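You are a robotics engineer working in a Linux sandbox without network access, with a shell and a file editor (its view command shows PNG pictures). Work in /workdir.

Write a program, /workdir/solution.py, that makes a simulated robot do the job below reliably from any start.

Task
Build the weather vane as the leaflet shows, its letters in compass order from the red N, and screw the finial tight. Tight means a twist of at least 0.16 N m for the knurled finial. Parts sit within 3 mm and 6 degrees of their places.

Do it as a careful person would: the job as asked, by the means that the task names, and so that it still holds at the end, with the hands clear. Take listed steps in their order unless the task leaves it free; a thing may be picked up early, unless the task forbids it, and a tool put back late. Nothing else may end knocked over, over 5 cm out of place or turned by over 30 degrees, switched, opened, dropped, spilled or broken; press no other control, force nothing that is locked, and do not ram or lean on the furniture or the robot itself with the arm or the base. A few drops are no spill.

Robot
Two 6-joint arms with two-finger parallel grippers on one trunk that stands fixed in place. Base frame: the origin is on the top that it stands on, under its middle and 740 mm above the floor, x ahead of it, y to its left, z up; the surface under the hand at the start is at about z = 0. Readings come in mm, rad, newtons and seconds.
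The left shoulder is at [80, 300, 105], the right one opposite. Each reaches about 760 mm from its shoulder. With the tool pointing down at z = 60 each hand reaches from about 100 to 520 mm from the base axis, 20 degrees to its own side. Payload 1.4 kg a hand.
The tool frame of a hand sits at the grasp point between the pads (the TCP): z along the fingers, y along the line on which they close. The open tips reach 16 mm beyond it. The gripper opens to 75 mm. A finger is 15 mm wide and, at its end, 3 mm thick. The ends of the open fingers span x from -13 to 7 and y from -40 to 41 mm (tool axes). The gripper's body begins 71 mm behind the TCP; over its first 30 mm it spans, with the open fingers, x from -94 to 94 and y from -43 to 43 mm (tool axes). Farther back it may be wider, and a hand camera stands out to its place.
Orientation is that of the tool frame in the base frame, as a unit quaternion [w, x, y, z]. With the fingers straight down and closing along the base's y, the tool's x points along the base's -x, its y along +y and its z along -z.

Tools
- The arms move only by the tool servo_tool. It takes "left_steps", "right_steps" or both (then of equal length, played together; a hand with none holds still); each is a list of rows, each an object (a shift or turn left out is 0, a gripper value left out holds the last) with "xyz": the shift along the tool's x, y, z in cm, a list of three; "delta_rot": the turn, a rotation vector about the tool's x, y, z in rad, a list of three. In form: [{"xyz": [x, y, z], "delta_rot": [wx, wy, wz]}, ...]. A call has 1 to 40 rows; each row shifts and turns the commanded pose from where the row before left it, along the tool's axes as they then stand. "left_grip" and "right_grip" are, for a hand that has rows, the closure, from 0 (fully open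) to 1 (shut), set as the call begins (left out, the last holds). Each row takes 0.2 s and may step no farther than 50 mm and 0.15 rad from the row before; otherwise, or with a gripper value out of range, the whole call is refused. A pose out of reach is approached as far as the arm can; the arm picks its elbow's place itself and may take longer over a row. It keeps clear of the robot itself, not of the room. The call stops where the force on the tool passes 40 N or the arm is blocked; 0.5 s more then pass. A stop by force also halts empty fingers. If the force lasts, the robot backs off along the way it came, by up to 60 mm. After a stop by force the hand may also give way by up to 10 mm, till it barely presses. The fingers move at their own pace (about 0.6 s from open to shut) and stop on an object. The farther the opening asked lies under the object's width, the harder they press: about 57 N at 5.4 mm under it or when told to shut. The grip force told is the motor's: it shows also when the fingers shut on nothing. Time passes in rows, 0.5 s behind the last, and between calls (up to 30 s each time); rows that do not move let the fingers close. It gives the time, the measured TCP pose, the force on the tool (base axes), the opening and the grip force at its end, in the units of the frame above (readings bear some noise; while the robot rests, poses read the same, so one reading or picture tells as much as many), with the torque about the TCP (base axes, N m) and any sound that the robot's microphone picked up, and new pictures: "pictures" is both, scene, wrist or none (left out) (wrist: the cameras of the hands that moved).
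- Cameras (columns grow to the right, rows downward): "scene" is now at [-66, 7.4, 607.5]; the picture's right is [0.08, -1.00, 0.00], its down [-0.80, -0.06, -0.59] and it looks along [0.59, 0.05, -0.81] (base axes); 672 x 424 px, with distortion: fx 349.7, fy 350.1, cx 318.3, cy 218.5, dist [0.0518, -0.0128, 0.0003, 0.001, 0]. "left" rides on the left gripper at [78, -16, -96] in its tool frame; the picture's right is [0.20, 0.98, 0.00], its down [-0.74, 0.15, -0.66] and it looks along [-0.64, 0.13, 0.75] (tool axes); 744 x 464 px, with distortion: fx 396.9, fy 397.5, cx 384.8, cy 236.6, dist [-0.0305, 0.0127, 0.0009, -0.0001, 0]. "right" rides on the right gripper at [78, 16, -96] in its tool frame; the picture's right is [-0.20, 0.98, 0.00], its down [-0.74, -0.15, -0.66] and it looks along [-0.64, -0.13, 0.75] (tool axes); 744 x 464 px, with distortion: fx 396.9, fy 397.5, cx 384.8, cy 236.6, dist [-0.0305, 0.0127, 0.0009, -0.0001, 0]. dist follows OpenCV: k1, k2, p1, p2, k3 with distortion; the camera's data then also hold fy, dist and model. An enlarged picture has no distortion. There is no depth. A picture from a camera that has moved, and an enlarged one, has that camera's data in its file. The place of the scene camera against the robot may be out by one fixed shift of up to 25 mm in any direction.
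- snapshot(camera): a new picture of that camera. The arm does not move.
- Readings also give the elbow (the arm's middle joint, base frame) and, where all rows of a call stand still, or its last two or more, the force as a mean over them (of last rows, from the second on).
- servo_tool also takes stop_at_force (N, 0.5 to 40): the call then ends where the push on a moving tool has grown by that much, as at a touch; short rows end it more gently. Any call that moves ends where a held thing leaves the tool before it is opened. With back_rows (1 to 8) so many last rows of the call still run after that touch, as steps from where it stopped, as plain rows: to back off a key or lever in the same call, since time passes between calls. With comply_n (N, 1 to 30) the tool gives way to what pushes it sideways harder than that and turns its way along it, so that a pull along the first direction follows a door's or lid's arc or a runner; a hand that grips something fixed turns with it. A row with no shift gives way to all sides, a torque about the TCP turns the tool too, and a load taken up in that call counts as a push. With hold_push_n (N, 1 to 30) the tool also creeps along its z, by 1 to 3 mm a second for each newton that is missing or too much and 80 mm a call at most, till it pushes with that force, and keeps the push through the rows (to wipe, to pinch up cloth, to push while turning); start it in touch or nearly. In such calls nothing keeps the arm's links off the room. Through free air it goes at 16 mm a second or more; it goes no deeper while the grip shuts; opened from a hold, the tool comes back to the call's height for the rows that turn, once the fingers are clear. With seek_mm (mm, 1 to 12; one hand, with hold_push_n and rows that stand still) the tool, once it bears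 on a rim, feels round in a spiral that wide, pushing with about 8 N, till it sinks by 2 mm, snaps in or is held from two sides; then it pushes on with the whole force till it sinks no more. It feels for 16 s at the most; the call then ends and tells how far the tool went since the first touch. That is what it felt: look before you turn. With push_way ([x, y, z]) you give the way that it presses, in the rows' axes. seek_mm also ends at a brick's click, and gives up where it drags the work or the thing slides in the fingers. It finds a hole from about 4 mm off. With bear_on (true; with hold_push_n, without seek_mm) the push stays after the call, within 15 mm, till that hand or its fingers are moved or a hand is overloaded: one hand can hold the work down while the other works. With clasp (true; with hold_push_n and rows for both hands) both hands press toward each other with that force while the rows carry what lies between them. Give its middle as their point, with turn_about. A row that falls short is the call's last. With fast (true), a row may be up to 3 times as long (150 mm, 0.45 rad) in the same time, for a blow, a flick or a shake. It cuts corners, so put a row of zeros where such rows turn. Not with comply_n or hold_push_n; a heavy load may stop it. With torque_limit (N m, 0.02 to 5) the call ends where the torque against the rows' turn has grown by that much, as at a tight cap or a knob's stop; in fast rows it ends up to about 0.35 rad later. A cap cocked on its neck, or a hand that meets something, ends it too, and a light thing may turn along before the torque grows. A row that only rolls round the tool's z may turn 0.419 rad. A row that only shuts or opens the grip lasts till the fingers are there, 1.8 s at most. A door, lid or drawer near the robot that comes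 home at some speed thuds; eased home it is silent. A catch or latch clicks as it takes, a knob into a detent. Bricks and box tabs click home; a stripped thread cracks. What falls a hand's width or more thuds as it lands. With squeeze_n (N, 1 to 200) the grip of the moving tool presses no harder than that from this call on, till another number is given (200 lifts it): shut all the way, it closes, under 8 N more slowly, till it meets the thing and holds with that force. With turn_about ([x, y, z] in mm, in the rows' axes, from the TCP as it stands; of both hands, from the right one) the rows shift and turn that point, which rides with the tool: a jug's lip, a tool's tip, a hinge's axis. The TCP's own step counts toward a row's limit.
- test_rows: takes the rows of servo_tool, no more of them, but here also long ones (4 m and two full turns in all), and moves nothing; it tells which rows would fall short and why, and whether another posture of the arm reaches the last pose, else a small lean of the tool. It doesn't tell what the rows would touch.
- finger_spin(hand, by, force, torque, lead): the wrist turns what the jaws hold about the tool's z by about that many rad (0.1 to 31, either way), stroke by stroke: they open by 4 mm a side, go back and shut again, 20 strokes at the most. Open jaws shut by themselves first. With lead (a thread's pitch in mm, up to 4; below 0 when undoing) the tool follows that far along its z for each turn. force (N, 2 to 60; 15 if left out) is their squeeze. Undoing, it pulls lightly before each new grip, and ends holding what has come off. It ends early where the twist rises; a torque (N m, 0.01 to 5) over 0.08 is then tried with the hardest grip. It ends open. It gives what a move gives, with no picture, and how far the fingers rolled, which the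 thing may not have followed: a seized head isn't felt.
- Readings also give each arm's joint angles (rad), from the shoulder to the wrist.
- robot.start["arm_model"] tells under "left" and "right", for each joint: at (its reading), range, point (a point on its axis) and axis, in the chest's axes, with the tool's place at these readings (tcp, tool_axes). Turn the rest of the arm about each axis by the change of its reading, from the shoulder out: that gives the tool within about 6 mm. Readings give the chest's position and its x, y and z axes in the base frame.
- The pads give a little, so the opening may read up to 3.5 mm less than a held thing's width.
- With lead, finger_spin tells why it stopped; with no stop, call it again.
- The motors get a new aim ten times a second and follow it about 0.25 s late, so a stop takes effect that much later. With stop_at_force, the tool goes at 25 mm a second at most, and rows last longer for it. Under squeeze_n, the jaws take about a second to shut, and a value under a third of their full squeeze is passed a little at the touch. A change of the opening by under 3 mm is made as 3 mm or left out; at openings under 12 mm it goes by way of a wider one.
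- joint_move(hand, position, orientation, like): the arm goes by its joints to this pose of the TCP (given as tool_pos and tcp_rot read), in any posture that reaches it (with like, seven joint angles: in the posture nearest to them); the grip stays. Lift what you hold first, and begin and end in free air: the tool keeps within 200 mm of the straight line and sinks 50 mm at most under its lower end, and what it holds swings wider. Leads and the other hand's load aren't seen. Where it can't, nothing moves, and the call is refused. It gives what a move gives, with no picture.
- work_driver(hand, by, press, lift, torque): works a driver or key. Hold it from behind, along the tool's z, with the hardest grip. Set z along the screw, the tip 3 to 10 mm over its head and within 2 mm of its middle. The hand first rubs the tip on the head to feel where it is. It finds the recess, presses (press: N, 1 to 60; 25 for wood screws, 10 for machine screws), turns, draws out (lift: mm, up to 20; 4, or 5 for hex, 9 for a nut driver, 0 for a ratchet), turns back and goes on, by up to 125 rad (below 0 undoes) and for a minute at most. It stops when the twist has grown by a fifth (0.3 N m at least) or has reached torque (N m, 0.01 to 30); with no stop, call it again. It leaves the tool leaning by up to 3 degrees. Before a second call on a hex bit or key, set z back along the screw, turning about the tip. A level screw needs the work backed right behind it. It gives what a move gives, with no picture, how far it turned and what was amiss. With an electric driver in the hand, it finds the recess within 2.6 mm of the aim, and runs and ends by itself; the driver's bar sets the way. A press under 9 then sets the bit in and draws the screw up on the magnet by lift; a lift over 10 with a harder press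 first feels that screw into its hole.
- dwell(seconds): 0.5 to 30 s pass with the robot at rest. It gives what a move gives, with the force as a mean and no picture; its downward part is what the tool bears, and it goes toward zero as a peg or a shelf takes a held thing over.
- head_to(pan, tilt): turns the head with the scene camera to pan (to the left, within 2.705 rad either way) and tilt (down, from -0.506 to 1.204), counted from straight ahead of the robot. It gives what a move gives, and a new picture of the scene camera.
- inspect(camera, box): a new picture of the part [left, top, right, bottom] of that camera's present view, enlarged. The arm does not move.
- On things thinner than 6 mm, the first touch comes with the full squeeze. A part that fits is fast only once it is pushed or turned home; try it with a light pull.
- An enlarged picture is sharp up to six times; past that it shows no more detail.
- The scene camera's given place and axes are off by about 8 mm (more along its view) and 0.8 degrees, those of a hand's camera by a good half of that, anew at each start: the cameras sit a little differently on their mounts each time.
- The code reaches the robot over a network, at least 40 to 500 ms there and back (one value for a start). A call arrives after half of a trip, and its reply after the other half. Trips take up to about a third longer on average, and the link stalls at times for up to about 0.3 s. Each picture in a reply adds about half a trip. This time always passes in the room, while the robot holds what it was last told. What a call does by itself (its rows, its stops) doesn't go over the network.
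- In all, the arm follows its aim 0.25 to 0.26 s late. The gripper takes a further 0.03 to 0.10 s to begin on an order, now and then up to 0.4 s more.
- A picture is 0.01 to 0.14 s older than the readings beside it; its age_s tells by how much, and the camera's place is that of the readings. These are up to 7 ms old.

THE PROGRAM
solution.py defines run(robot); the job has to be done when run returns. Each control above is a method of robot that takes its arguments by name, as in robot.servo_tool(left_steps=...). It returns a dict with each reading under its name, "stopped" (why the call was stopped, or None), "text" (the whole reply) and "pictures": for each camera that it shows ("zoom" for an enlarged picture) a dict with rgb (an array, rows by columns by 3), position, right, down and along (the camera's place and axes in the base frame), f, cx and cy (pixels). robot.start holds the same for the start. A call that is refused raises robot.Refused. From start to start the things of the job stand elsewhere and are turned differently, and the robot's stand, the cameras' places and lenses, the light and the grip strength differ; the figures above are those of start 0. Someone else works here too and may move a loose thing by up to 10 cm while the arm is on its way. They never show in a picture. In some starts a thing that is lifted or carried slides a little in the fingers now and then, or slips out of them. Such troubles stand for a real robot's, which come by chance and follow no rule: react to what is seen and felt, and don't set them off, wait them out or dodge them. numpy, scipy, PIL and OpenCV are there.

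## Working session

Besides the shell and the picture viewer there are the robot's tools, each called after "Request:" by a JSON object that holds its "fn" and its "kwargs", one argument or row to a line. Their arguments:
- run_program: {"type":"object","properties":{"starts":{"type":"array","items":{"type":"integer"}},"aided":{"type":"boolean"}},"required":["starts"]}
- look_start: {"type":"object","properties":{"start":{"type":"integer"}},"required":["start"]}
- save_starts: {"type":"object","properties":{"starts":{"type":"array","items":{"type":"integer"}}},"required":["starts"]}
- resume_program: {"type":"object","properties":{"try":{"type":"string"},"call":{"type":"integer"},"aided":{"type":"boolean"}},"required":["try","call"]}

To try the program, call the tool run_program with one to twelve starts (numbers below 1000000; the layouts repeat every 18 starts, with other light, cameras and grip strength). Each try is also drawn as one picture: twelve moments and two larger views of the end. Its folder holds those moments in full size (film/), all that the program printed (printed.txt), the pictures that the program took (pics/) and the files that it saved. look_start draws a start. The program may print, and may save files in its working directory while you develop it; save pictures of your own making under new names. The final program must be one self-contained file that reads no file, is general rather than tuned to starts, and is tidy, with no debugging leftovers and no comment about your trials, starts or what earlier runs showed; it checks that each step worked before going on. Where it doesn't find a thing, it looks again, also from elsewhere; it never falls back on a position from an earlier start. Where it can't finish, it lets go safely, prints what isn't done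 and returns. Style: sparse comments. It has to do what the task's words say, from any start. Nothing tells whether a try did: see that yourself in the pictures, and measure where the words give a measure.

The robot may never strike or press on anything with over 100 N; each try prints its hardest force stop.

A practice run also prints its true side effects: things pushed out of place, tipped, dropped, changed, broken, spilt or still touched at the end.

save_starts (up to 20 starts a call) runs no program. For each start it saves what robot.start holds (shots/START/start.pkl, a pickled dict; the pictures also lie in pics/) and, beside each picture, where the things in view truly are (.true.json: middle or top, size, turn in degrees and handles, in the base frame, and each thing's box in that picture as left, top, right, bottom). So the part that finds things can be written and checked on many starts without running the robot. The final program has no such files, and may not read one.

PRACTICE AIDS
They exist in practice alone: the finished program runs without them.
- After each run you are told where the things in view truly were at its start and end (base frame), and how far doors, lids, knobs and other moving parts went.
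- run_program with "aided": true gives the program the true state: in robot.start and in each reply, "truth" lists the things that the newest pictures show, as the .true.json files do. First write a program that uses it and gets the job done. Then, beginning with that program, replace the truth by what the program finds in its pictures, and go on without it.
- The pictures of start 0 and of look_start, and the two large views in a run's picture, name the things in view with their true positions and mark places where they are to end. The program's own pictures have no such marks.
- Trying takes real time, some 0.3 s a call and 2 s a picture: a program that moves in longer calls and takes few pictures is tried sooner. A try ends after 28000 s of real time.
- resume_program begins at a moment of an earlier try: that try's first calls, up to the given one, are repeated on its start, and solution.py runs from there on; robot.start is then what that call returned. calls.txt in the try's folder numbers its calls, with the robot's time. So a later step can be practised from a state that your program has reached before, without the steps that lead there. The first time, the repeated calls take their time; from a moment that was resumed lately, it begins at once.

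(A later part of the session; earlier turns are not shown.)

View /tmp/m.png

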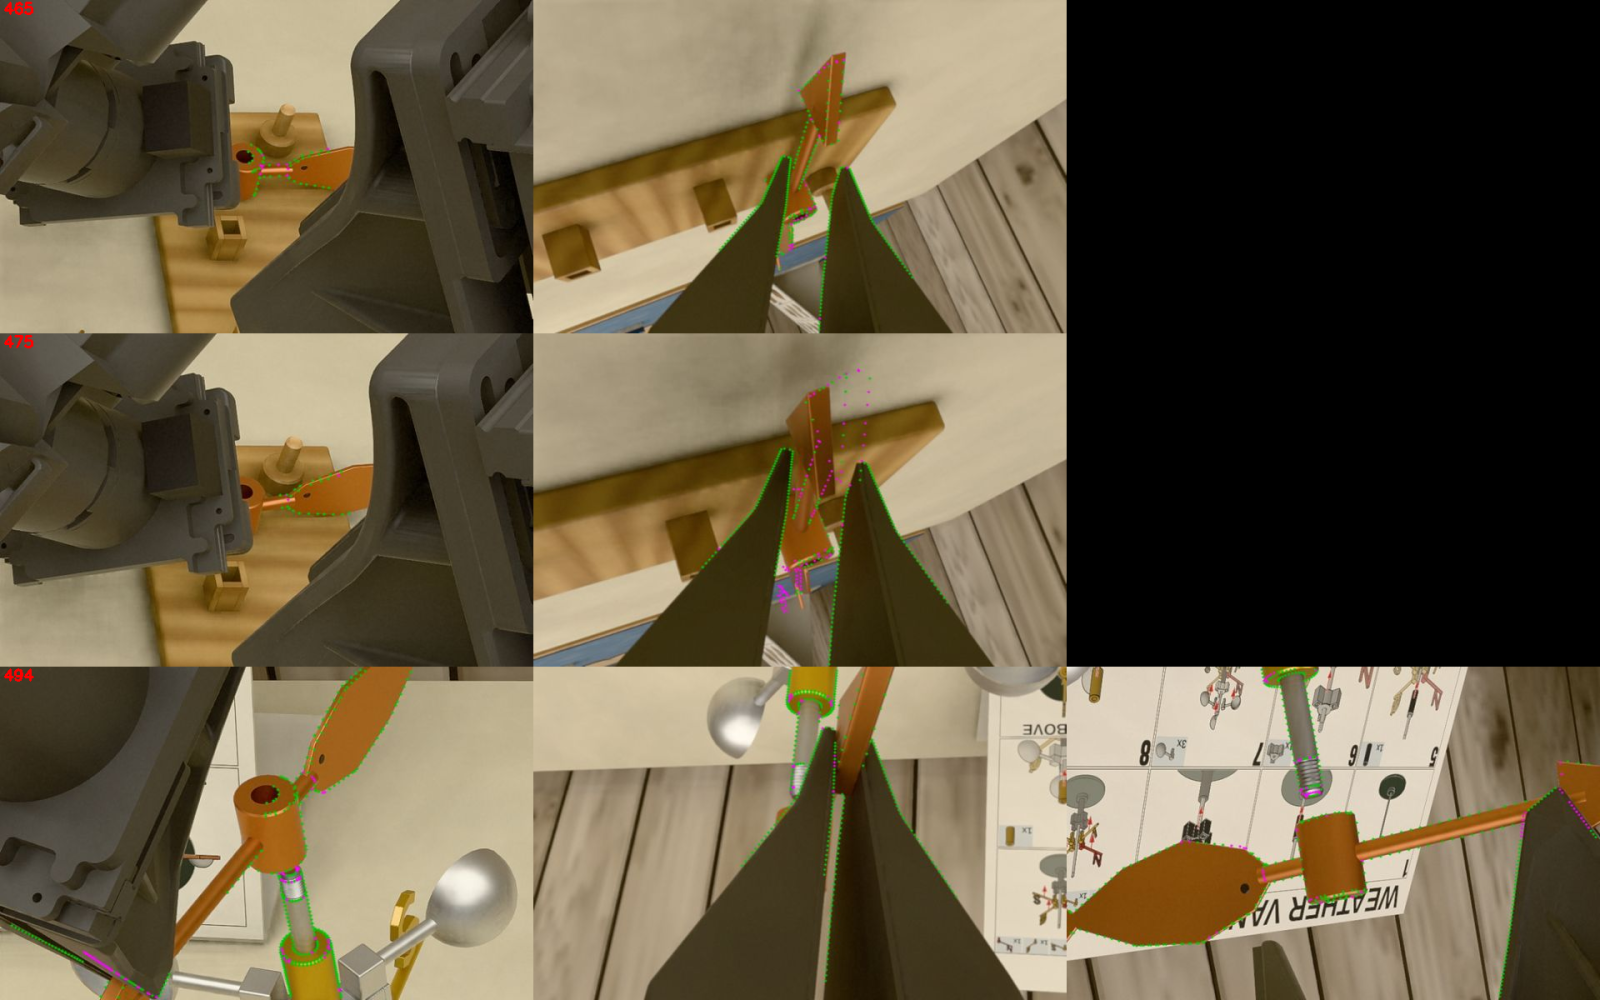

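```bash
cd /workdir && ls && wc -l src/* && cat src/f_rig.py
```

```text
bak
build.sh
dev
pics
runs
shots
solution.py
src
start0
survey
sv
   176 src/a_kin.py
   119 src/b_solid.py
   164 src/c_parts.py
   193 src/d_hand.py
   267 src/e_fit.py
   264 src/f_rig.py
   335 src/g_find.py
   191 src/h_bench.py
   307 src/i_plan.py
   261 src/j_look.py
   450 src/k_work.py
   264 src/l_build.py
  2991 total


# ---------------------------------------------------------------- driving the robot

class Trouble(Exception):
    """A step did not work out."""


class Stopped(Trouble):
    """A move ended early."""


STILL = [{'xyz': [0, 0, 0]}]
FRICTION = vec(9, 20, 22, 23, 15, 13) / 1000
SIDE_STEP = vec(10, 12, 14, 20, 20, 20) / 1000
OPEN = 75.0
LINKS = [Solid([lathe([(r, -r), (r, length + r * 0.8)], 10)], step=200) for r, length in ((50, UPPER), (50, FORE), (42, WRIST), (45, 55))]


def camera_pose(picture):
    U, _, V = np.linalg.svd(np.c_[picture['right'], picture['down'], picture['along']])
    return pose(picture['position'], U @ V)


def frame_along(a, b):
    z = unit(b - a)
    x = unit(np.cross(z, (0.3, 0.5, 0.81)))
    return pose(a, np.c_[x, np.cross(z, x), z])


class Arm:
    """One arm. Postures given to it are true ones; it allows for its own reading error and for joint friction."""

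    def __init__(self, rig, hand):
        self.rig, self.hand = rig, hand
        self.frame = Frame(pose())
        self.fingers = [Frame(pose(), self.frame, solid=FINGERS[s]) for s in (1, -1)]
        self.body = Frame(pose(), self.frame, solid=BODIES[hand])
        self.links = [Frame(pose(), solid=s) for s in LINKS]
        self.fixes, self.bias = [], np.zeros(6)
        self.mishaps, self.held, self.width, self.fumbles = [], None, 0.0, 0
        self.lag, self.way = {1: FRICTION.copy(), -1: -FRICTION}, np.zeros(6)
        self.update()
        self.order = self.read.copy()
        self.mount = Frame(inv(fk(hand, self.read)) @ camera_pose(rig.robot.start['pictures'][hand]), self.frame)

    def update(self):
        reply, hand, s = self.rig.reply, self.hand, SIDE[self.hand]
        a = reply[hand + '_joint angles']
        T = fk(hand, vec(-s * a[0], a[1], a[3], a[4], -s * (a[5] - PI / 2), -s * a[6]))
        self.read = ik(hand, pose(reply[hand + '_tool_pos'], T[:3, :3]))
        self.opening = float(reply[hand + '_gripper_width'])
        self.q = self.read + self.error(self.read)
        shoulder, elbow, wrist, H, self.frame.T = arm_points(hand, self.q)
        self.frame.expect(self.frame.T, None)
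        for finger, side in zip(self.fingers, (1, -1)):
            finger.T = pose((0, side * self.opening / 2, 0))
        joints = [shoulder, elbow, wrist, H[:3, 3], apply(H, (-55, 0, 0))]
        for link, a, b in zip(self.links, joints, joints[1:]):
            link.T = frame_along(a, b)

    def error(self, q):
        """True minus read joint angles: a bias, and what it left over at the nearest postures where the truth was seen."""
        if not self.fixes:
            return np.zeros_like(q)
        at, true = map(np.array, zip(*self.fixes))
        w = 1 / (((q[..., None, :] - at) ** 2).sum(-1) + 1e-3) ** 2
        rest = w @ offset(fk(self.hand, at + self.bias), true) / (w.sum(-1, keepdims=True) + 1)
        T = fk(self.hand, q + self.bias)
        return ik(self.hand, pose(T[..., :3, 3] + rest[..., :3], Rot.from_rotvec(rest[..., 3:]).as_matrix() @ T[..., :3, :3])) - q

    def learn(self):
        """Takes the fitted pose of the hand as the true one."""
        if max(np.divide(apart(fk(self.hand, self.read), self.frame.T), (28, 11 * DEG))) > 1:
            self.update()
            raise Trouble(f'the {self.hand} hand seems too far from its readings')
        self.fixes = [fix for fix in self.fixes if norm(fix[0] - self.read) > 0.3] + [(self.read, self.frame.T)]
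        trust = vec(8, 8, 8, 0.012, 0.012, 0.012)
        A = np.vstack([(offset(fk(self.hand, q), fk(self.hand, q + 1e-4 * np.eye(6))) / 1e-4 / trust).T for q, _ in self.fixes])
        misses = np.concatenate([offset(fk(self.hand, q), T) / trust for q, T in self.fixes])
        self.bias = np.linalg.solve(A.T @ A + np.eye(6) / (2 * DEG) ** 2, A.T @ misses)
        self.update()

    def margin(self, Q):
        return joint_margin(Q - self.bias)

    def orders(self, path, speed):
        """Joint orders, one a row, that lead through the true postures of path."""
        path = np.array(path)
        path = np.vstack([self.read, path - self.error(path - self.error(path))])
        dense = np.vstack([path[:1]] + [joint_line(a, b, 3.0)[1:] for a, b in zip(path, path[1:])])
        T = fk(self.hand, dense)
        steps = np.maximum(np.linalg.norm(np.diff(T[:, :3, 3], axis=0), axis=1), 230 * np.linalg.norm(np.diff(dense, axis=0), axis=1))
        along = np.r_[0, np.cumsum(steps + 1e-6)]
        n = int(along[-1] / (0.2 * speed) * 1.2) + 2
        pace = np.minimum(np.minimum(np.arange(1, n + 1) / 2, np.arange(n, 0, -1) / 3.5), 1)
        at = np.r_[0, np.cumsum(pace)] / pace.sum() * along[-1]
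        Q = np.array([np.interp(at, along, column) for column in dense.T]).T
        out, mark = [], Q[0]
        for k in range(1, n + 1):
            ahead = Q[min(n, k + 1)] - mark
            moving = abs(ahead) > 0.003
            self.way = np.where(moving, np.sign(ahead), self.way)
            mark = np.where(moving, Q[k], mark)
            out.append(Q[k] + np.where(self.way > 0, self.lag[1], np.where(self.way < 0, self.lag[-1], 0)))
        return out, Q

    def rows(self, orders):
        """Rows that take the commanded pose through joint orders, within the limits of a row, each with the order it ends at."""
        rows = []
        for start, end in zip([self.order, *orders], orders):
            for count in itertools.count(2):
                Q = np.linspace(start, end, count)
                T = fk(self.hand, Q)
                if np.max([np.divide(apart(A, B), (48, 0.145)) for A, B in zip(T, T[1:])]) <= 1:
                    break
            rows += [({'xyz': (d[:3, 3] / 10).round(9).tolist(), 'delta_rot': rotvec(d[:3, :3]).round(9).tolist()}, q)
                     for d, q in zip(inv(T[:-1]) @ T[1:], Q[1:])]
        return rows

    def send(self, orders, **options):
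        rows = self.rows(in_range(orders))
        for k in range(0, len(rows), 40):
            steps, ends = zip(*rows[k:k + 40])
            try:
                why = self.rig.call('servo_tool', **{self.hand + '_steps': list(steps)}, **options)['stopped']
            except self.rig.robot.Refused as refusal:
                why = str(refusal)
            self.order = ends[-1]
            if why or abs(self.order - self.read).max() > 0.17:
                note('STOP', why, self.order, self.read, self.rig.reply[self.hand + '_wrist_torque'], '' if why else self.rig.reply['text'][:300])  #dbg
                if 'torque_limit' in options:
                    self.rig.call('servo_tool', **{self.hand + '_steps': STILL}, **self.jaws(self.width + 2 * PLAY))
                self.way = np.zeros(6)
                if not self.sync(in_range(self.read)) and why:
                    self.order = in_range(self.read)
                raise Stopped(f'the {self.hand} arm did not get where it was sent: {why or "it was held back"}')

    def follow(self, path, speed=160.0, learn=0.0, **options):
        """With learn, so much of how far the joints then trail their orders is taken for friction from now on."""
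        self.rig.aim = self, path[-1]
        orders, Q = self.orders(path, speed)
        self.send(orders, **options)
        sure = abs(Q - Q[-1]).max(0) > 0.006
        note('move', self.hand, (self.read - Q[-1]) * 1000, (self.order - self.read) * 1000, self.way, fk(self.hand, self.read)[:3, 3] - fk(self.hand, Q[-1])[:3, 3])  #dbg
        for way, lag in self.lag.items():
            lag += learn * np.clip(self.order - self.read - lag, -0.015, 0.015) * (sure & (self.way == way))

    def line(self, *poses):
        """Postures along straight lines from where the hand is through poses."""
        poses = (self.frame.T,) + poses
        steps = [between(A, B, int(max(np.divide(apart(A, B), (8, 0.04)))) + 1)[1:] for A, B in zip(poses, poses[1:])]
        return ik(self.hand, np.concatenate(steps))

    def come(self, T, way_in, speed=45.0):
        """Arrives at T along the vector way_in, after a side step that gives each joint's friction a known sense."""
        path = ik(self.hand, between(shifted(T, -way_in), T, 4))
        moves = path[-1] - path[0]
        sense = np.where(abs(moves) > 0.003, np.sign(moves), vec(1, 1, 1, -1, 1, 1))
        self.follow([path[0] - sense * np.maximum(0, SIDE_STEP - abs(moves)), *path], speed, learn=1.0)

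    def go_on(self, T):
        """Carries the last move on to T, with the joints' friction as it stands."""
        self.send(self.order + np.linspace(0, 1, 4)[1:, None] * (ik(self.hand, T) - self.q))

    def shake_to(self, T, force):
        """Rocks each joint through its friction about a pose, so that a part that bears on a chamfer can follow it."""
        change = ik(self.hand, T) - self.q
        middle, half = (self.lag[1] + self.lag[-1]) / 2, (self.lag[1] - self.lag[-1]) / 2
        swings = np.sin(np.arange(1, 19)[:, None] * vec(0.7, 0.9, 1.1, 0.8, 1.0, 0.6)) * 1.3 * self.way
        self.way = np.where(change > 0, 1, -1)
        self.send(self.read + change + middle + half * np.vstack([force * swings.clip(-1, 1), self.way]))

    def sync(self, order):
        """Makes the commanded pose a known one, if the robot will."""
        T = fk(self.hand, order)
        x, y, z, w = Rot.from_matrix(T[:3, :3]).as_quat().tolist()
        try:
            self.rig.call('joint_move', hand=self.hand, position=T[:3, 3].tolist(), orientation=[w, x, y, z],
                          like=[float(a) for a in self.rig.reply[self.hand + '_joint angles']])
        except self.rig.robot.Refused:
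            note('sync refused')  #dbg
            return False
        self.order = order
        return True

    def take(self, part, T, width):
        part.T, part.parent, self.held, self.width, self.fumbles = T, self.frame, part, width, 0

    def shut_past(self, width):
        return self.opening < 0.96 * width - 3.5

    def shyness(self, T):
        """A cost for tool poses like those at which something has gone wrong."""
        cost = np.zeros(T.shape[:-2])
        for M in self.mishaps:
            cost += 4 * np.exp(-((T[..., :3, :3] - M[:3, :3]) ** 2).sum((-1, -2)) / 0.3 - ((T[..., :3, 3] - M[:3, 3]) ** 2).sum(-1) / 70 ** 2)
        return cost

    def load(self):
        return None if self.held is None else np.c_[apply(self.held.T, self.held.kind.balls[:, :3]), self.held.kind.balls[:, 3]]

    def balls(self, Q=None):
        centres, radii = arm_balls(self.hand, self.q[None] if Q is None else Q)
        return np.c_[centres.reshape(-1, 3), np.tile(radii, len(centres))]

    def jaws(self, opening, squeeze=200.0):
        return {} if opening is None else {self.hand + '_grip': float(np.clip(1 - opening / OPEN, 0, 1)), 'squeeze_n': squeeze}

    def grip(self, opening, squeeze=200.0):
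        self.send([self.order] * (1 if opening else 3), **self.jaws(opening, squeeze))


class Rig:
    """The robot's arms and cameras."""

    def __init__(self, robot):
        self.robot, self.reply = robot, robot.start
        self.arms = {hand: Arm(self, hand) for hand in SIDE}
        self.aim = self.arms['left'], self.arms['left'].q
        self.lenses = {name: dict(robot.start['pictures'][name]) for name in ('scene', 'left', 'right')}
        self.head = Frame(camera_pose(self.lenses['scene']))
        self.scene = Frame(pose(), self.head)

    def call(self, tool, **arguments):
        reply = getattr(self.robot, tool)(**arguments)
        if 'left_tool_pos' in reply:
            self.reply = reply
            for arm in self.arms.values():
                arm.update()
        return reply

    def turn_head(self, pan, tilt):
        self.head.T = camera_pose(self.call('head_to', pan=pan, tilt=tilt)['pictures']['scene'])

    def frame_of(self, camera):
        return self.scene if camera == 'scene' else self.arms[camera].mount

    def pixels(self, camera, P):
        """Where points of the world fall in a camera's plain picture."""
        lens, C = self.lenses[camera], apply(inv(self.frame_of(camera).world()), P)
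        x = C[..., :2] / np.maximum(C[..., 2:], 10.0)
        r2 = np.minimum((x * x).sum(-1, keepdims=True), 2.0)
        return x * (1 + lens['dist'][0] * r2 + lens['dist'][1] * r2 ** 2) * lens['f'] + (lens['cx'], lens['cy'])

    def size(self, camera):
        return vec(*self.lenses[camera]['rgb'].shape[1::-1])

    def enlarge(self, camera, middle, half):
        """The view of a box about a pixel, at least half pixels wide and high to either side."""
        size = self.size(camera)
        half = size * np.clip((half / size).max(), 1 / 12, 0.5)
        middle = np.clip(middle, half, size - half)
        picture = self.call('inspect', camera=camera, box=[int(round(x)) for x in (*(middle - half), *(middle + half))])['pictures']['zoom']
        blockers = []
        for hand, arm in self.arms.items():
            blockers += [(f, 1.0) for f in arm.fingers] if hand == camera else [(f, 2.0) for f in arm.fingers + [arm.body] + arm.links]
        return View(picture['rgb'], picture['f'], (picture['cx'], picture['cy']), self.frame_of(camera), blockers)

    def look(self, camera, P, spare):
        """The view that just takes in points, with some mm to spare."""
        u = np.clip(self.pixels(camera, P), 0, self.size(camera))
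        distance = np.linalg.norm(P - self.frame_of(camera).world()[:3, 3], axis=1).min()
        return self.enlarge(camera, (u.min(0) + u.max(0)) / 2, np.ptp(u, axis=0) / 2 + spare / distance * self.lenses[camera]['f'])
```

```bash
cd /workdir && cat src/k_work.py
```

```text
# ---------------------------------------------------------------- taking and fitting one part

IN_HAND, STANDING, LYING = (1.5, 0.6, 1.5, 2, 3, 2), (2, 2, 0.6, 0.5, 0.5, 4), (2.5, 2.5, 1.5, 4, 4, 4)
LIGHT_GRIP, FIRM_GRIP, TWISTS, PITCH = 15.0, 36.0, (0.25, 0.29, 0.32, 0.32), 1.25
SQUEEZE, DRAW = 30.0, 28.0


def swung(part, degrees):
    """The pose of a held part after a turn between the finger tips."""
    return turning(rot(degrees * DEG), vec(-2, 0, 10)) @ part.T


class Worker(Observer):
    def find_hub(self, hub, arms):
        """Finds how a hub is turned, which may be any way; gives the views."""
        views = self.views_of(arms, apply(hub.world(), np.vstack([ring(100, z, 8) for z in (0, 65)])), 12)
        self.bench.find_turn(hub, views, PI if self.bench.on(hub) else hub.kind.period / 2)
        return views

    def find_part(self, arm, part, context=None):
        """Measures a hand against a part that it is about to take; a context comes with a hand that has only just arrived."""
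        bench, new = self.bench, context is not None
        hub = [t for t in part.chain() if t.kind in WAYS and t.parent]
        if hub and new:
            views = self.find_hub(hub[0], [arm])
        else:
            P = np.vstack([t.balls()[:, :3] for t in [part] + hub] + [apply(arm.frame.T, [(0, 0, 10)])])
            views = self.views_of([arm], P, 22 if new else 11)
        bodies, loose = bench.mounted(part, True) if part.parent else ([part], {part: STANDING if part.T[2, 2] > 0.9999 else LYING})
        tries = [(part.T, search, {**loose, arm.frame: NEW_POSE if search > 3 else NEAR_POSE}) for search in (3.0, 9.0, 20.0)[new:]]
        if new and loose[part] is LYING:
            tries += [(part.T @ S, 9.0, tries[0][2]) for S in rocked(part.kind, [12])]
        fit = self.best_fit([arm], views, bodies, tries, 0.72 if new else 0.6, context or ())
        if fit.support(part, *hub) < 0.42 or fit.seen(part, *hub, view=views[0]) > 70 and fit.support(part, *hub, view=views[0]) < 0.3:
            fit.undo()
            part.checked = bool(hub)
            raise Trouble(f'the {part.kind.name} is not where it was')
        arm.learn()
        bench.reseat()

    def approach(self, plan, play=PLAY):
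        """Brings the open fingers round a part."""
        arm, part, opening = plan.arm, plan.part, plan.width + 2 * play

        def tool(back):
            return backed(part.world() @ plan.symmetry @ plan.grasp, back)

        whole, seen = self.arrive(arm, tool(BACK), -tool(0)[:3, 2], opening)
        context = [(whole, t) for t in seen if t is not part and t.parent is None]
        for attempt in range(5):
            self.find_part(arm, part, None if attempt else context)
            miss = (inv(tool(14)) @ arm.frame.T)[:3, 3]
            if attempt and norm(miss[:2]) < 0.9 + 0.4 * attempt + (play - PLAY) / 3:
                break
            Q = ik(arm.hand, np.array([tool(14), tool(0)]))
            if self.bench.obstacles(arm, [part]).of_arm(arm.hand, Q, opening).min() < -2 or arm.margin(Q).min() < 0.02:
                raise Trouble(f'the {part.kind.name} lies otherwise than was thought')
            arm.come(tool(14), tool(0)[:3, 2] * 16)
        note('pick miss', miss)  #dbg
        arm.follow(arm.line(tool(0)), 40)

    def pick(self, plan):
        arm, part = plan.arm, plan.part
        self.approach(plan)
        off = (inv(part.world() @ plan.symmetry @ plan.grasp) @ arm.frame.T)[:3, 3]
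        arm.grip(0, SQUEEZE)
        note('width', arm.opening, off)  #dbg
        part.checked = False
        if arm.shut_past(plan.width) or arm.opening > plan.width + 3:
            arm.grip(plan.width + 2 * PLAY)
            raise Trouble(f'the fingers missed the {part.kind.name}')
        lifted = shifted(arm.frame.T, LIFT * EZ)
        sockets = [(t, seat) for t in self.bench.things for seat in RACK_SEATS
                   if t.kind is LETTER_RACK and norm(apply(t.T, seat) - part.T[:3, 3]) < 12]
        arm.take(part, inv(plan.grasp @ pose(off * (1, 0, 1))), plan.width)
        if sockets:
            self.draw(arm, *sockets[0])
        arm.follow(arm.line(lifted), 45)
        self.find_in_hand([arm])

    def draw(self, arm, rack, seat):
        """Rocks a peg out of its socket; where it binds, the light rack comes along and is set down again."""
        part, flat, t = arm.held, rack.T, np.linspace(0, 1, 61)[:, None]
        home, tool = part.world(), arm.frame.T
        level = pose(home[:3, 3], rz(heading(home[:3, 0])))
        far_end = vec(0, -math.copysign(125, seat[1]), 0)
        hanging = flat @ turning(rx(math.asin(DRAW / (seat - far_end)[1])), far_end)
        for rocking in (3, 4.5, 6):
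            swings = Rot.from_rotvec(rocking * DEG * np.sin(2 * PI * t * (5, 3, 2)) * (1, 1, 0.5)).as_matrix()
            arm.follow(ik(arm.hand, level @ pose(DRAW * t * EZ + vec(0, 0, -9) - swings @ vec(0, 0, -9), swings) @ inv(part.T)), 70)
            views = self.views_of([arm], apply(flat, seat + np.vstack([ring(60, z, 8) for z in (-32, 30)])), 5)
            fit = self.best_fit([arm], views, [rack], [(T, 9.0, {rack: (4, 4, 3, 2, 2, 3)}) for T in (flat, hanging)], 1.0)
            risen = apply(rack.T, seat)[2] - seat[2]
            note('drawn', rocking, risen, fit.support(rack), (rack.T - flat)[:3, 3])  #dbg
            fit.undo()
            if risen < 8:
                return
            arm.follow(arm.line(tool), 40)
        self.let_go(arm, None, home)
        raise Trouble(f'the {part.kind.name} sticks in its rack')

    def best_fit(self, arms, views, bodies, tries, enough, context=()):
        """Fits bodies till each view agrees well enough; a try is a pose of the first, a search and what may move."""
        part, start, found = bodies[0], bodies[0].T, []
        for part.T, search, loose in tries:
            fit = self.measure(arms, views, bodies, loose, search, context)
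            least = min([o.support() for o in fit.outlines if o.body in bodies and o.weight.sum() > max(20, 0.15 * fit.seen(o.body))], default=0)
            worth = fit.support() + fit.support(part) + least + 0.6 * fit.contrast(*bodies) - 0.02 * min(len(found), 3)
            found.append((worth, fit, {frame: frame.T for frame in fit.before}))
            fit.before[part] = start
            fit.undo()
            if least > enough:
                break
        _, fit, poses = max(found, key=lambda f: f[0])
        for frame, T in poses.items():
            frame.T = T
        return fit

    def find_in_hand(self, arms):
        """Measures how a part sits in the fingers, also if it has slid or swung in them."""
        arm, part = arms[0], arms[0].held
        views = self.views_of(arms, part.balls()[:, :3], 22)
        swings = [EY * a for a in (0, 12, -12, 25, -25, 40, -40, 60, -60)]
        swings += [part.T[:3, 0] * a for a in (15, -15, 35, -35, 60, -60) if arm.width < 7]
        fit = self.best_fit(arms, views, [part], [(swung(part, swing), 10.0, {part: (3, 1, 3, 4, 6, 4)}) for swing in swings], 0.58)
        if fit.support(part) < 0.42:
            fit.undo()
            raise Trouble(f'the {part.kind.name} is not seen in the fingers')
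        arm.learn()
        for watcher in arms[1:]:
            watcher.update()

    def watch_post(self, plan, arm):
        """A posture in which the idle arm is out of the way and its camera sees the place where a part engages."""
        worker, site, mouth = plan.arm, plan.site, plan.site.mouth()
        pick, hover = plan.part.world() @ plan.symmetry @ plan.grasp, site.goal(site.entry) @ plan.grasp
        poses = [pick, shifted(pick, 90 * EZ), shifted(hover, 40 * EZ), site.goal(plan.height) @ plan.grasp]
        poses += [turning(rz(-a), mouth) @ hover for a in np.linspace(0, plan.turn or FIRST_STROKE, 5) if site.way == 'screw']
        work = ik(worker.hand, np.array(poses))
        work = np.vstack([work, np.linspace(work[1], work[2], 6)])
        Q, eyes, cost = self.posts(arm, mouth, (190, 230, 280, 340, 400, 470), (-4, 8, 20, 32, 45))
        centres, radii = arm_balls(arm.hand, Q)
        room = ball_gaps(centres, radii, worker.balls(work)).min(1)
        lines = np.vstack([beads(P, self.rig.scene.world()[:3, 3], 22) for P in (mouth, pick[:3, 3])])
        cost += np.where(room > 30, 30 * np.exp(-abs(room) / 25), np.inf) + 3 * (ball_gaps(centres, radii, lines).min(1) < 0)
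        cost += 2 * (unit(mouth - eyes) @ unit(mouth - (hover @ worker.mount.T)[:3, 3])) ** 2
        cost[0] -= 1.0
        blockers = [(BODIES[worker.hand], hover)] + [(f, hover @ pose(s * plan.width / 2 * EY)) for s, f in FINGERS.items()]
        blockers += [(t.solid, t.world()) for t in self.bench.things if t.parent and t is not plan.part and site.way == 'peg' and t is not site.host]
        live = np.argsort(cost)[:min(60, np.isfinite(cost).sum())]
        cost[live] += 8 * self.hidden_share(eyes[live], mouth + np.vstack([ring(6, z, 4) for z in (-6, 1, 8, 16)]), blockers)
        note('post', arm.hand, len(live), cost[live].min() if len(live) else '')  #dbg
        return Q[live[cost[live].argmin()]] if len(live) else None

    def post_watcher(self, plan):
        """Sends the idle arm to watch, if it can; gives the arms whose cameras see the site."""
        arm = self.arms[OTHER[plan.arm.hand]]
        q = None if arm.held else self.watch_post(plan, arm)
        if q is None:
            self.park(arm)
            return [plan.arm]
        if norm(q - arm.q) > 1e-6:
            self.travel(arm, q)
            self.locate(arm)
            views = self.views_of([arm], plan.site.mouth() + np.vstack([ring(25, z, 4) for z in (-80, 20)]), 15)
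            bodies, loose = self.site_bodies(plan.site, views)
            fit = self.best_fit([arm], views, bodies, [(bodies[0].T, search, {**loose, arm.frame: NEW_POSE}) for search in (7.0, 16.0, 28.0)], 0.7)
            if fit.support(view=views[1]) < 0.6:
                fit.undo()
            arm.learn()
        return [plan.arm, arm]

    def site_bodies(self, site, views=None):
        """The things that mark a site, and how far a fit may move them; with views, a hub's turn is looked for anew."""
        if views and site.way == 'peg':
            self.bench.find_turn(site.host, views, 0.5)
        bodies, loose = self.bench.mounted(site.host)
        return bodies + [t for t in self.bench.on(self.bench.foot)[-3:] if t.kind in ROUND], loose

    def gauge(self, plan, arms, search=3.0, new=False):
        """Measures a held part against its site: how far its leading end is from the seat, and how it is turned."""
        part, site = plan.part, plan.site
        tip = vec(0, 0, -PEG * (site.way == 'peg'))
        if new:
            self.bench.plant()
        views = self.views_of(arms, apply(part.world(), tip) + np.vstack([ring(20, z, 4) for z in (-30, 45)]), 8 + search)
        bodies, loose = self.site_bodies(site, new and views)
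        loose[part] = IN_HAND
        wide = {**loose, **{arm.frame: NEW_POSE if new or arm is arms[0] else NEAR_POSE for arm in arms}}
        tries = [(part.T, search, {**loose, arms[0].frame: NEW_POSE if new else NEAR_POSE}), (part.T, 8.0, wide), (part.T, 16.0, wide)]
        tries += [(swung(part, 5 * axis), 10.0, wide) for axis in (EY, -EY, EX, -EX, EZ, -EZ) if new]
        fit = self.best_fit(arms, views, [part] + bodies, tries, 0.68)
        if len(arms) > 1 and fit.seen(part, view=views[2]) > 30 and fit.support(part, view=views[2]) + fit.contrast(part, view=views[2]) < 0.85:
            fit.undo()
            self.best_fit(arms[:1], views[:2], [part] + bodies, tries[:1], 0.68)
            Fit(views[2:], [part] + bodies + arms[0].fingers, 50, WIDE_REACHES, 150, loose={arms[1].frame: 2 * vec(*NEW_POSE)})
            fit = self.best_fit(arms, views, [part] + bodies, [(part.T, search, wide) for search in (5.0, 10.0)], 0.68)
        if fit.support(part) < 0.42 or fit.support(site.host) < 0.35:
            fit.undo()
            self.bench.plant()
            self.find_in_hand(arms)
            fit = self.measure(arms, views, [part] + bodies, wide, 12.0)
            if fit.support(site.host) < 0.3:
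                fit.undo()
                raise Trouble(f'the {site.host.kind.name} is not where it was')
        for arm in arms:
            arm.learn()
        off = inv(site.goal()) @ part.world()
        note('off', apply(off, tip) - tip - site.entry * EZ, rotvec(off[:3, :3]) / DEG)  #dbg
        return apply(off, tip) - tip, rotvec(off[:3, :3])

    def engage(self, plan, arms):
        """Lines a held part up over its site and lowers it till it is seen to have entered."""
        arm, part, site = plan.arm, plan.part, plan.site

        def tool(height):
            T = site.goal(height) @ inv(part.T)
            if reach_cost(arm, [T[None]], 0.01)[0] == np.inf:
                raise Trouble(f'the {part.kind.name} sits badly in the fingers')
            return T

        self.arrive(arm, tool(site.entry + HOVER), EZ)
        depth, enough = (4.5, 0.6) if site.way == 'screw' else (7.0, 3.0)
        for attempt in range(4):
            arm.come(tool(site.entry + 13), -12 * EZ)
            for each in arms if attempt else []:
                self.locate(each)
            self.gauge(plan, arms, 9.0, True)
            for k in range(7):
                arm.come(tool(site.entry + 4.5), -15 * EZ)
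                at, turn = self.gauge(plan, arms)
                slack = 1 + 0.12 * k
                if norm(at[:2]) < 0.8 * slack and norm(turn[:2]) < 1.2 * DEG * slack and (site.way != 'peg' or abs(turn[2]) < 2.5 * DEG * slack):
                    break
            arm.go_on(shifted(arm.frame.T, (site.entry - depth - at[2]) * EZ))
            for shake in (1.1, 1.3, None):
                at, turn = self.gauge(plan, arms, 6.0)
                if at[2] < site.entry - enough and norm(at[:2]) < 2.0:
                    return at[2]
                if not shake or norm(at[:2]) > 3.0:
                    break
                arm.shake_to(tool(site.entry - depth), shake)
        raise Trouble(f'the {part.kind.name} does not go in')

    def let_go(self, arm, host, T):
        part, width = arm.held, arm.width
        part.T, part.parent, arm.held = T, host, None
        arm.grip(width + 2 * PLAY)
        self.back_off(arm)

    def back_off(self, arm):
        """Draws a hand out along its fingers, or upward where that is freer."""
        T, obstacles = arm.frame.T, self.bench.obstacles(arm)
        lines = [arm.line(shifted(backed(T, back), up * EZ)) for back, up in ((BACK, 0), (BACK, 12), (BACK / 2, 0), (BACK / 2, 25), (0, 30))]
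        worth = [obstacles.of_arm(arm.hand, Q, arm.opening).clip(None, 6).mean() - 0.5 * k - 50 * (arm.margin(Q).min() < 0)
                 for k, Q in enumerate(lines)]
        arm.follow(lines[int(np.argmax(worth))], 70)

    def lower(self, plan, arms, height):
        """Takes a part that has entered down in growing steps, and rocks it on where it binds."""
        arm, part, site = plan.arm, plan.part, plan.site
        step, stalls = 9.0, 0
        while height > plan.height + 1:
            goal = max(plan.height - 1.2, height - step)
            if site.way == 'slide':
                site.seat = pose(site.seat[:3, 3], rz(heading(part.world()[:3, 0]) - heading(site.host.world()[:3, 0])))
            if step < 9:
                arm.shake_to(site.goal(goal) @ inv(part.T), 1.2)
            else:
                arm.follow(arm.line(site.goal(goal) @ inv(part.T)), 40)
            *beside, height = self.gauge(plan, arms, 5.0)[0]
            if norm(beside) > 7:
                raise Trouble(f'the {part.kind.name} went down beside its place')
            if height < goal + 3.5:
                height, step = min(height, goal + 1.2), min(50, 2.2 * step)
            elif stalls < 4:
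                note('STALL', height, goal)  #dbg
                step, stalls = 6.0, stalls + 1
            elif height > 4:
                raise Trouble(f'the {part.kind.name} binds on its way down')
            else:
                return

    def place(self, plan, arms):
        arm, part, site = plan.arm, plan.part, plan.site
        height = self.engage(plan, arms)
        if site.way == 'screw':
            self.twist(arm, FIRST_STROKE, 1.5)
            seat = pose(height * EZ) @ site.seat
        else:
            self.lower(plan, arms, height)
            seat = site.seat @ SAG if site.way == 'peg' else site.seat
        self.let_go(arm, site.host, seat)
        part.checked = False
        self.check_seat(part, arms)

    def check_seat(self, part, arms):
        """Measures a part that was let go of on the vane; one that isn't there is forgotten."""
        views = self.views_of(arms, part.balls()[:, :3], 20)
        seat = part.T  #dbg
        if part.kind in (HUB3, HUB4, FISH):
            self.bench.find_turn(part, views, PI if part.kind is FISH else part.kind.period / 2)
        elif part.parent.kind in WAYS:
            self.bench.find_turn(part.parent, views, 0.7)
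        bodies, loose = self.bench.mounted(part)
        loose[part] = (0.4, 0.4, 6, 2, 2, 4)
        fit = self.measure(arms, views, bodies, loose, 7.0)
        note('seated', part.kind.name, fit.support(part), (inv(seat) @ part.T)[:3, 3], rotvec((inv(seat) @ part.T)[:3, :3]) / DEG)  #dbg
        if fit.support(part) < 0.4:
            raise Trouble(f'the {part.kind.name} is not seen on the vane')
        part.checked = True
        self.bench.reseat()

    def lay(self, plan):
        """Puts a held part down on the table, as it is thought to sit in the fingers if it can't be seen there."""
        arm, part, site = plan.arm, plan.part, plan.site
        self.arrive(arm, site.goal(site.entry + HOVER) @ inv(part.T), EZ)
        planned = part.T
        try:
            self.find_in_hand([arm])
        except Trouble:
            if arm.shut_past(arm.width):
                raise
        T = site.goal(0.3) @ inv(part.T)
        if apart(planned, part.T)[1] > 0.15 and self.bench.obstacles(arm).of_arm(arm.hand, ik(arm.hand, T[None]), arm.opening)[0] < 0 or reach_cost(arm, [T[None]], 0.01)[0] == np.inf:
            T = site.goal(0.3) @ inv(planned)
            T = shifted(T, (0.3 - apply(T @ part.T, part.solid.points)[:, 2].min()).clip(0) * EZ)
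        arm.come(T, -25 * EZ)
        self.let_go(arm, None, site.seat)
        views = self.views_of([arm], part.balls()[:, :3], 20)
        part.disturbed = True
        part.checked = self.measure([arm], views, [part], {part: STANDING if part.T[2, 2] > 0.9999 else LYING}, 9.0).support(part) > 0.55
        arm.learn()

    def shove(self, plan):
        """Slides a part over the table with the finger tips; where it has got to is looked at afterwards."""
        arm, part = plan.arm, plan.part
        self.approach(plan)
        part.T, part.checked, part.disturbed = plan.rest, False, True
        arm.follow(arm.line(shifted(arm.frame.T, plan.shove)), 40)
        self.back_off(arm)

    def twist(self, arm, turn, sink=0.0, speed=90.0):
        """Swings a hand clockwise about the mast."""
        axis, T = self.bench.foot.T[:3, 3], arm.frame.T
        steps = np.linspace(0, 1, int(abs(turn) / 0.05) + 2)[1:]
        arm.follow(ik(arm.hand, np.array([shifted(turning(rz(-turn * t), axis) @ T, -sink * t * EZ) for t in steps])), speed)

    def sweep(self, hub, plan):
        """Turns a hub on the mast by leading it between open fingers."""
        arm, idle = plan.arm, self.arms[OTHER[plan.arm.hand]]
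        if self.bench.obstacles(idle, extra=self.bench.swept([CUP, *LETTERS])).of_arm(idle.hand, idle.q[None], idle.opening)[0] < 15:
            self.park(idle)
        self.approach(plan, LEAD_PLAY)
        slack = math.copysign(LEAD_PLAY / norm((arm.frame.T - hub.world())[:2, 3]), plan.turn)
        start = hub.T  #dbg
        hub.T = hub.T @ pose(R=rz(plan.turn))
        self.twist(arm, -plan.turn - slack / 2, speed=55.0)
        self.back_off(arm)
        self.locate(arm)
        views = self.find_hub(hub, [arm])
        bodies, loose = self.bench.mounted(hub, True)
        fit = self.measure([arm], views, bodies, {**loose, arm.frame: NEW_POSE}, 9.0)
        note('swept', plan.turn / DEG, rotvec((inv(start) @ hub.T)[:3, :3]) / DEG, fit.support(hub, *self.bench.on(hub)))  #dbg
        if fit.support(hub, *self.bench.on(hub)) < 0.42:
            fit.undo()
            raise Trouble(f'the {hub.kind.name} is not seen after its turn')
        arm.learn()
        self.bench.reseat()

    def gauge_finial(self, finial, arms):
        """Measures how far the finial stands above its seat."""
        bench = self.bench
        bench.plant()
        bodies = [finial, bench.on(bench.foot)[-3], bench.foot]
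        views = self.views_of(arms, apply(finial.world(), np.vstack([ring(18, z, 4) for z in (-65, 42)])), 10)
        loose = {bench.foot: PLANTED, finial: (0.2, 0.2, 2, 0.5, 0.5, 0.1)}
        wide = {**loose, **{arm.frame: NEW_POSE for arm in arms}}
        fit = self.best_fit(arms, views, bodies, [(finial.T, 5.0, loose), (finial.T, 10.0, wide), (finial.T, 24.0, wide)], 0.55)
        if fit.support(finial) < 0.42 or finial.T[2, 3] < SEATS[-1] - 1.5:
            fit.undo()
            finial.checked = False
            raise Trouble('the finial is not seen on the mast')
        for arm, view in zip(arms, views[1:]):
            if fit.support(finial, view=view) > 0.42:
                arm.learn()
            arm.update()
        finial.T = pose(finial.T[2, 3] * EZ, rz(heading(finial.T[:3, 0])))
        note('finial', finial.T[2, 3] - SEATS[-1], bench.foot.T[:3, 3])  #dbg
        return finial.T[2, 3] - SEATS[-1]

    def screw(self, finial):
        """Turns the finial down stroke by stroke, till firm strokes at its seat stop on the twist or take it no farther."""
        plan = plan_strokes(self.bench, finial)
        if plan.cost == np.inf:
            raise Trouble('no hand can turn the finial')
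        note('STROKES', plan.arm.hand, plan.cost, plan.turn / DEG, plan.start / DEG)  #dbg
        arm, turn, sink = plan.arm, plan.turn, PITCH * plan.turn / (2 * PI)
        finial.T = pose(finial.T[2, 3] * EZ, rz(plan.start))
        plan.site, arm.width = Site(self.bench.foot, pose(SEATS[-1] * EZ, rz(plan.start)), 6.0, 'screw'), plan.width

        def arc(end, down=0.0):
            start = -heading((inv(finial.world()) @ arm.frame.T @ inv(plan.grasp))[:3, 0] @ rz(-turn / 2)) + turn / 2
            t = np.linspace(0, 1, int(abs(end - start) / 0.05) + 2)
            return ik(arm.hand, finial.world() @ pose(-down * t[:, None] * EZ, rz(-start - (end - start) * t)) @ plan.grasp)

        arms = self.post_watcher(plan)
        self.approach(plan)
        for k in (1, 2, 3):
            arm.follow(arc(turn * k / 3), 90, learn=0.5)
            height = self.gauge_finial(finial, arms)
        low, idle, checks, stop = height, 0, 0, ''
        while idle < 12 and checks < len(TWISTS):
            arm.follow(arc(0), 210)
            height = self.gauge_finial(finial, arms)
            low, idle = (height, 0) if height < low - 0.25 else (low, idle)
            if height < 1.2 or height < 2.2 and (idle > 3 or 'torque' in stop):
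                stop = self.stroke(arm, arc, min(turn, 0.6) if checks else turn, 0.5, FIRM_GRIP, TWISTS[checks])
                checks, idle = checks + ('torque' in stop or not stop and idle > (1 if height < 0.5 else 4)), idle + 1
                continue
            for _ in range(int(np.clip((height - 0.7) / sink, 1, 4))):
                idle += 1
                stop = self.stroke(arm, arc, turn, sink + (1.5 if idle > 5 and height > 6 else 0.5), LIGHT_GRIP, TWISTS[0])
                if stop:
                    break
                finial.T = shifted(finial.T, -sink * EZ)
        arm.follow(arc(0), 210)
        height = self.gauge_finial(finial, arms)
        self.back_off(arm)
        if checks < len(TWISTS) or height > 1.0:
            raise Trouble(f'the finial stays {height:.1f} mm above its seat')

    def stroke(self, arm, arc, turn, down, squeeze, twist):
        """Grips the finial, swings it round and lets go; tells what, if anything, stopped the swing."""
        if apart(arm.frame.T, fk(arm.hand, arc(0)[-1]))[1] > 0.2:
            arm.follow(arc(0), 210)
        arm.grip(0, squeeze)
        note('gripped', arm.opening, self.rig.reply[arm.hand + '_wrist_torque'], self.rig.reply[arm.hand + '_ft_force'])  #dbg
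        if abs(arm.opening - arm.width + 1) > 2:
            arm.grip(arm.width + 2 * PLAY)
            raise Trouble('the fingers missed the finial')
        try:
            arm.follow(arc(turn, down), 160 if squeeze == LIGHT_GRIP else 100, torque_limit=twist)
        except Stopped as stop:
            return str(stop)
        note('stroke', squeeze, self.rig.reply[arm.hand + '_wrist_torque'], self.rig.reply[arm.hand + '_ft_force'], (arm.order - arm.read) * 1000, self.rig.reply.get('sound'))  #dbg
        arm.grip(arm.width + 2 * PLAY)
        return ''
```

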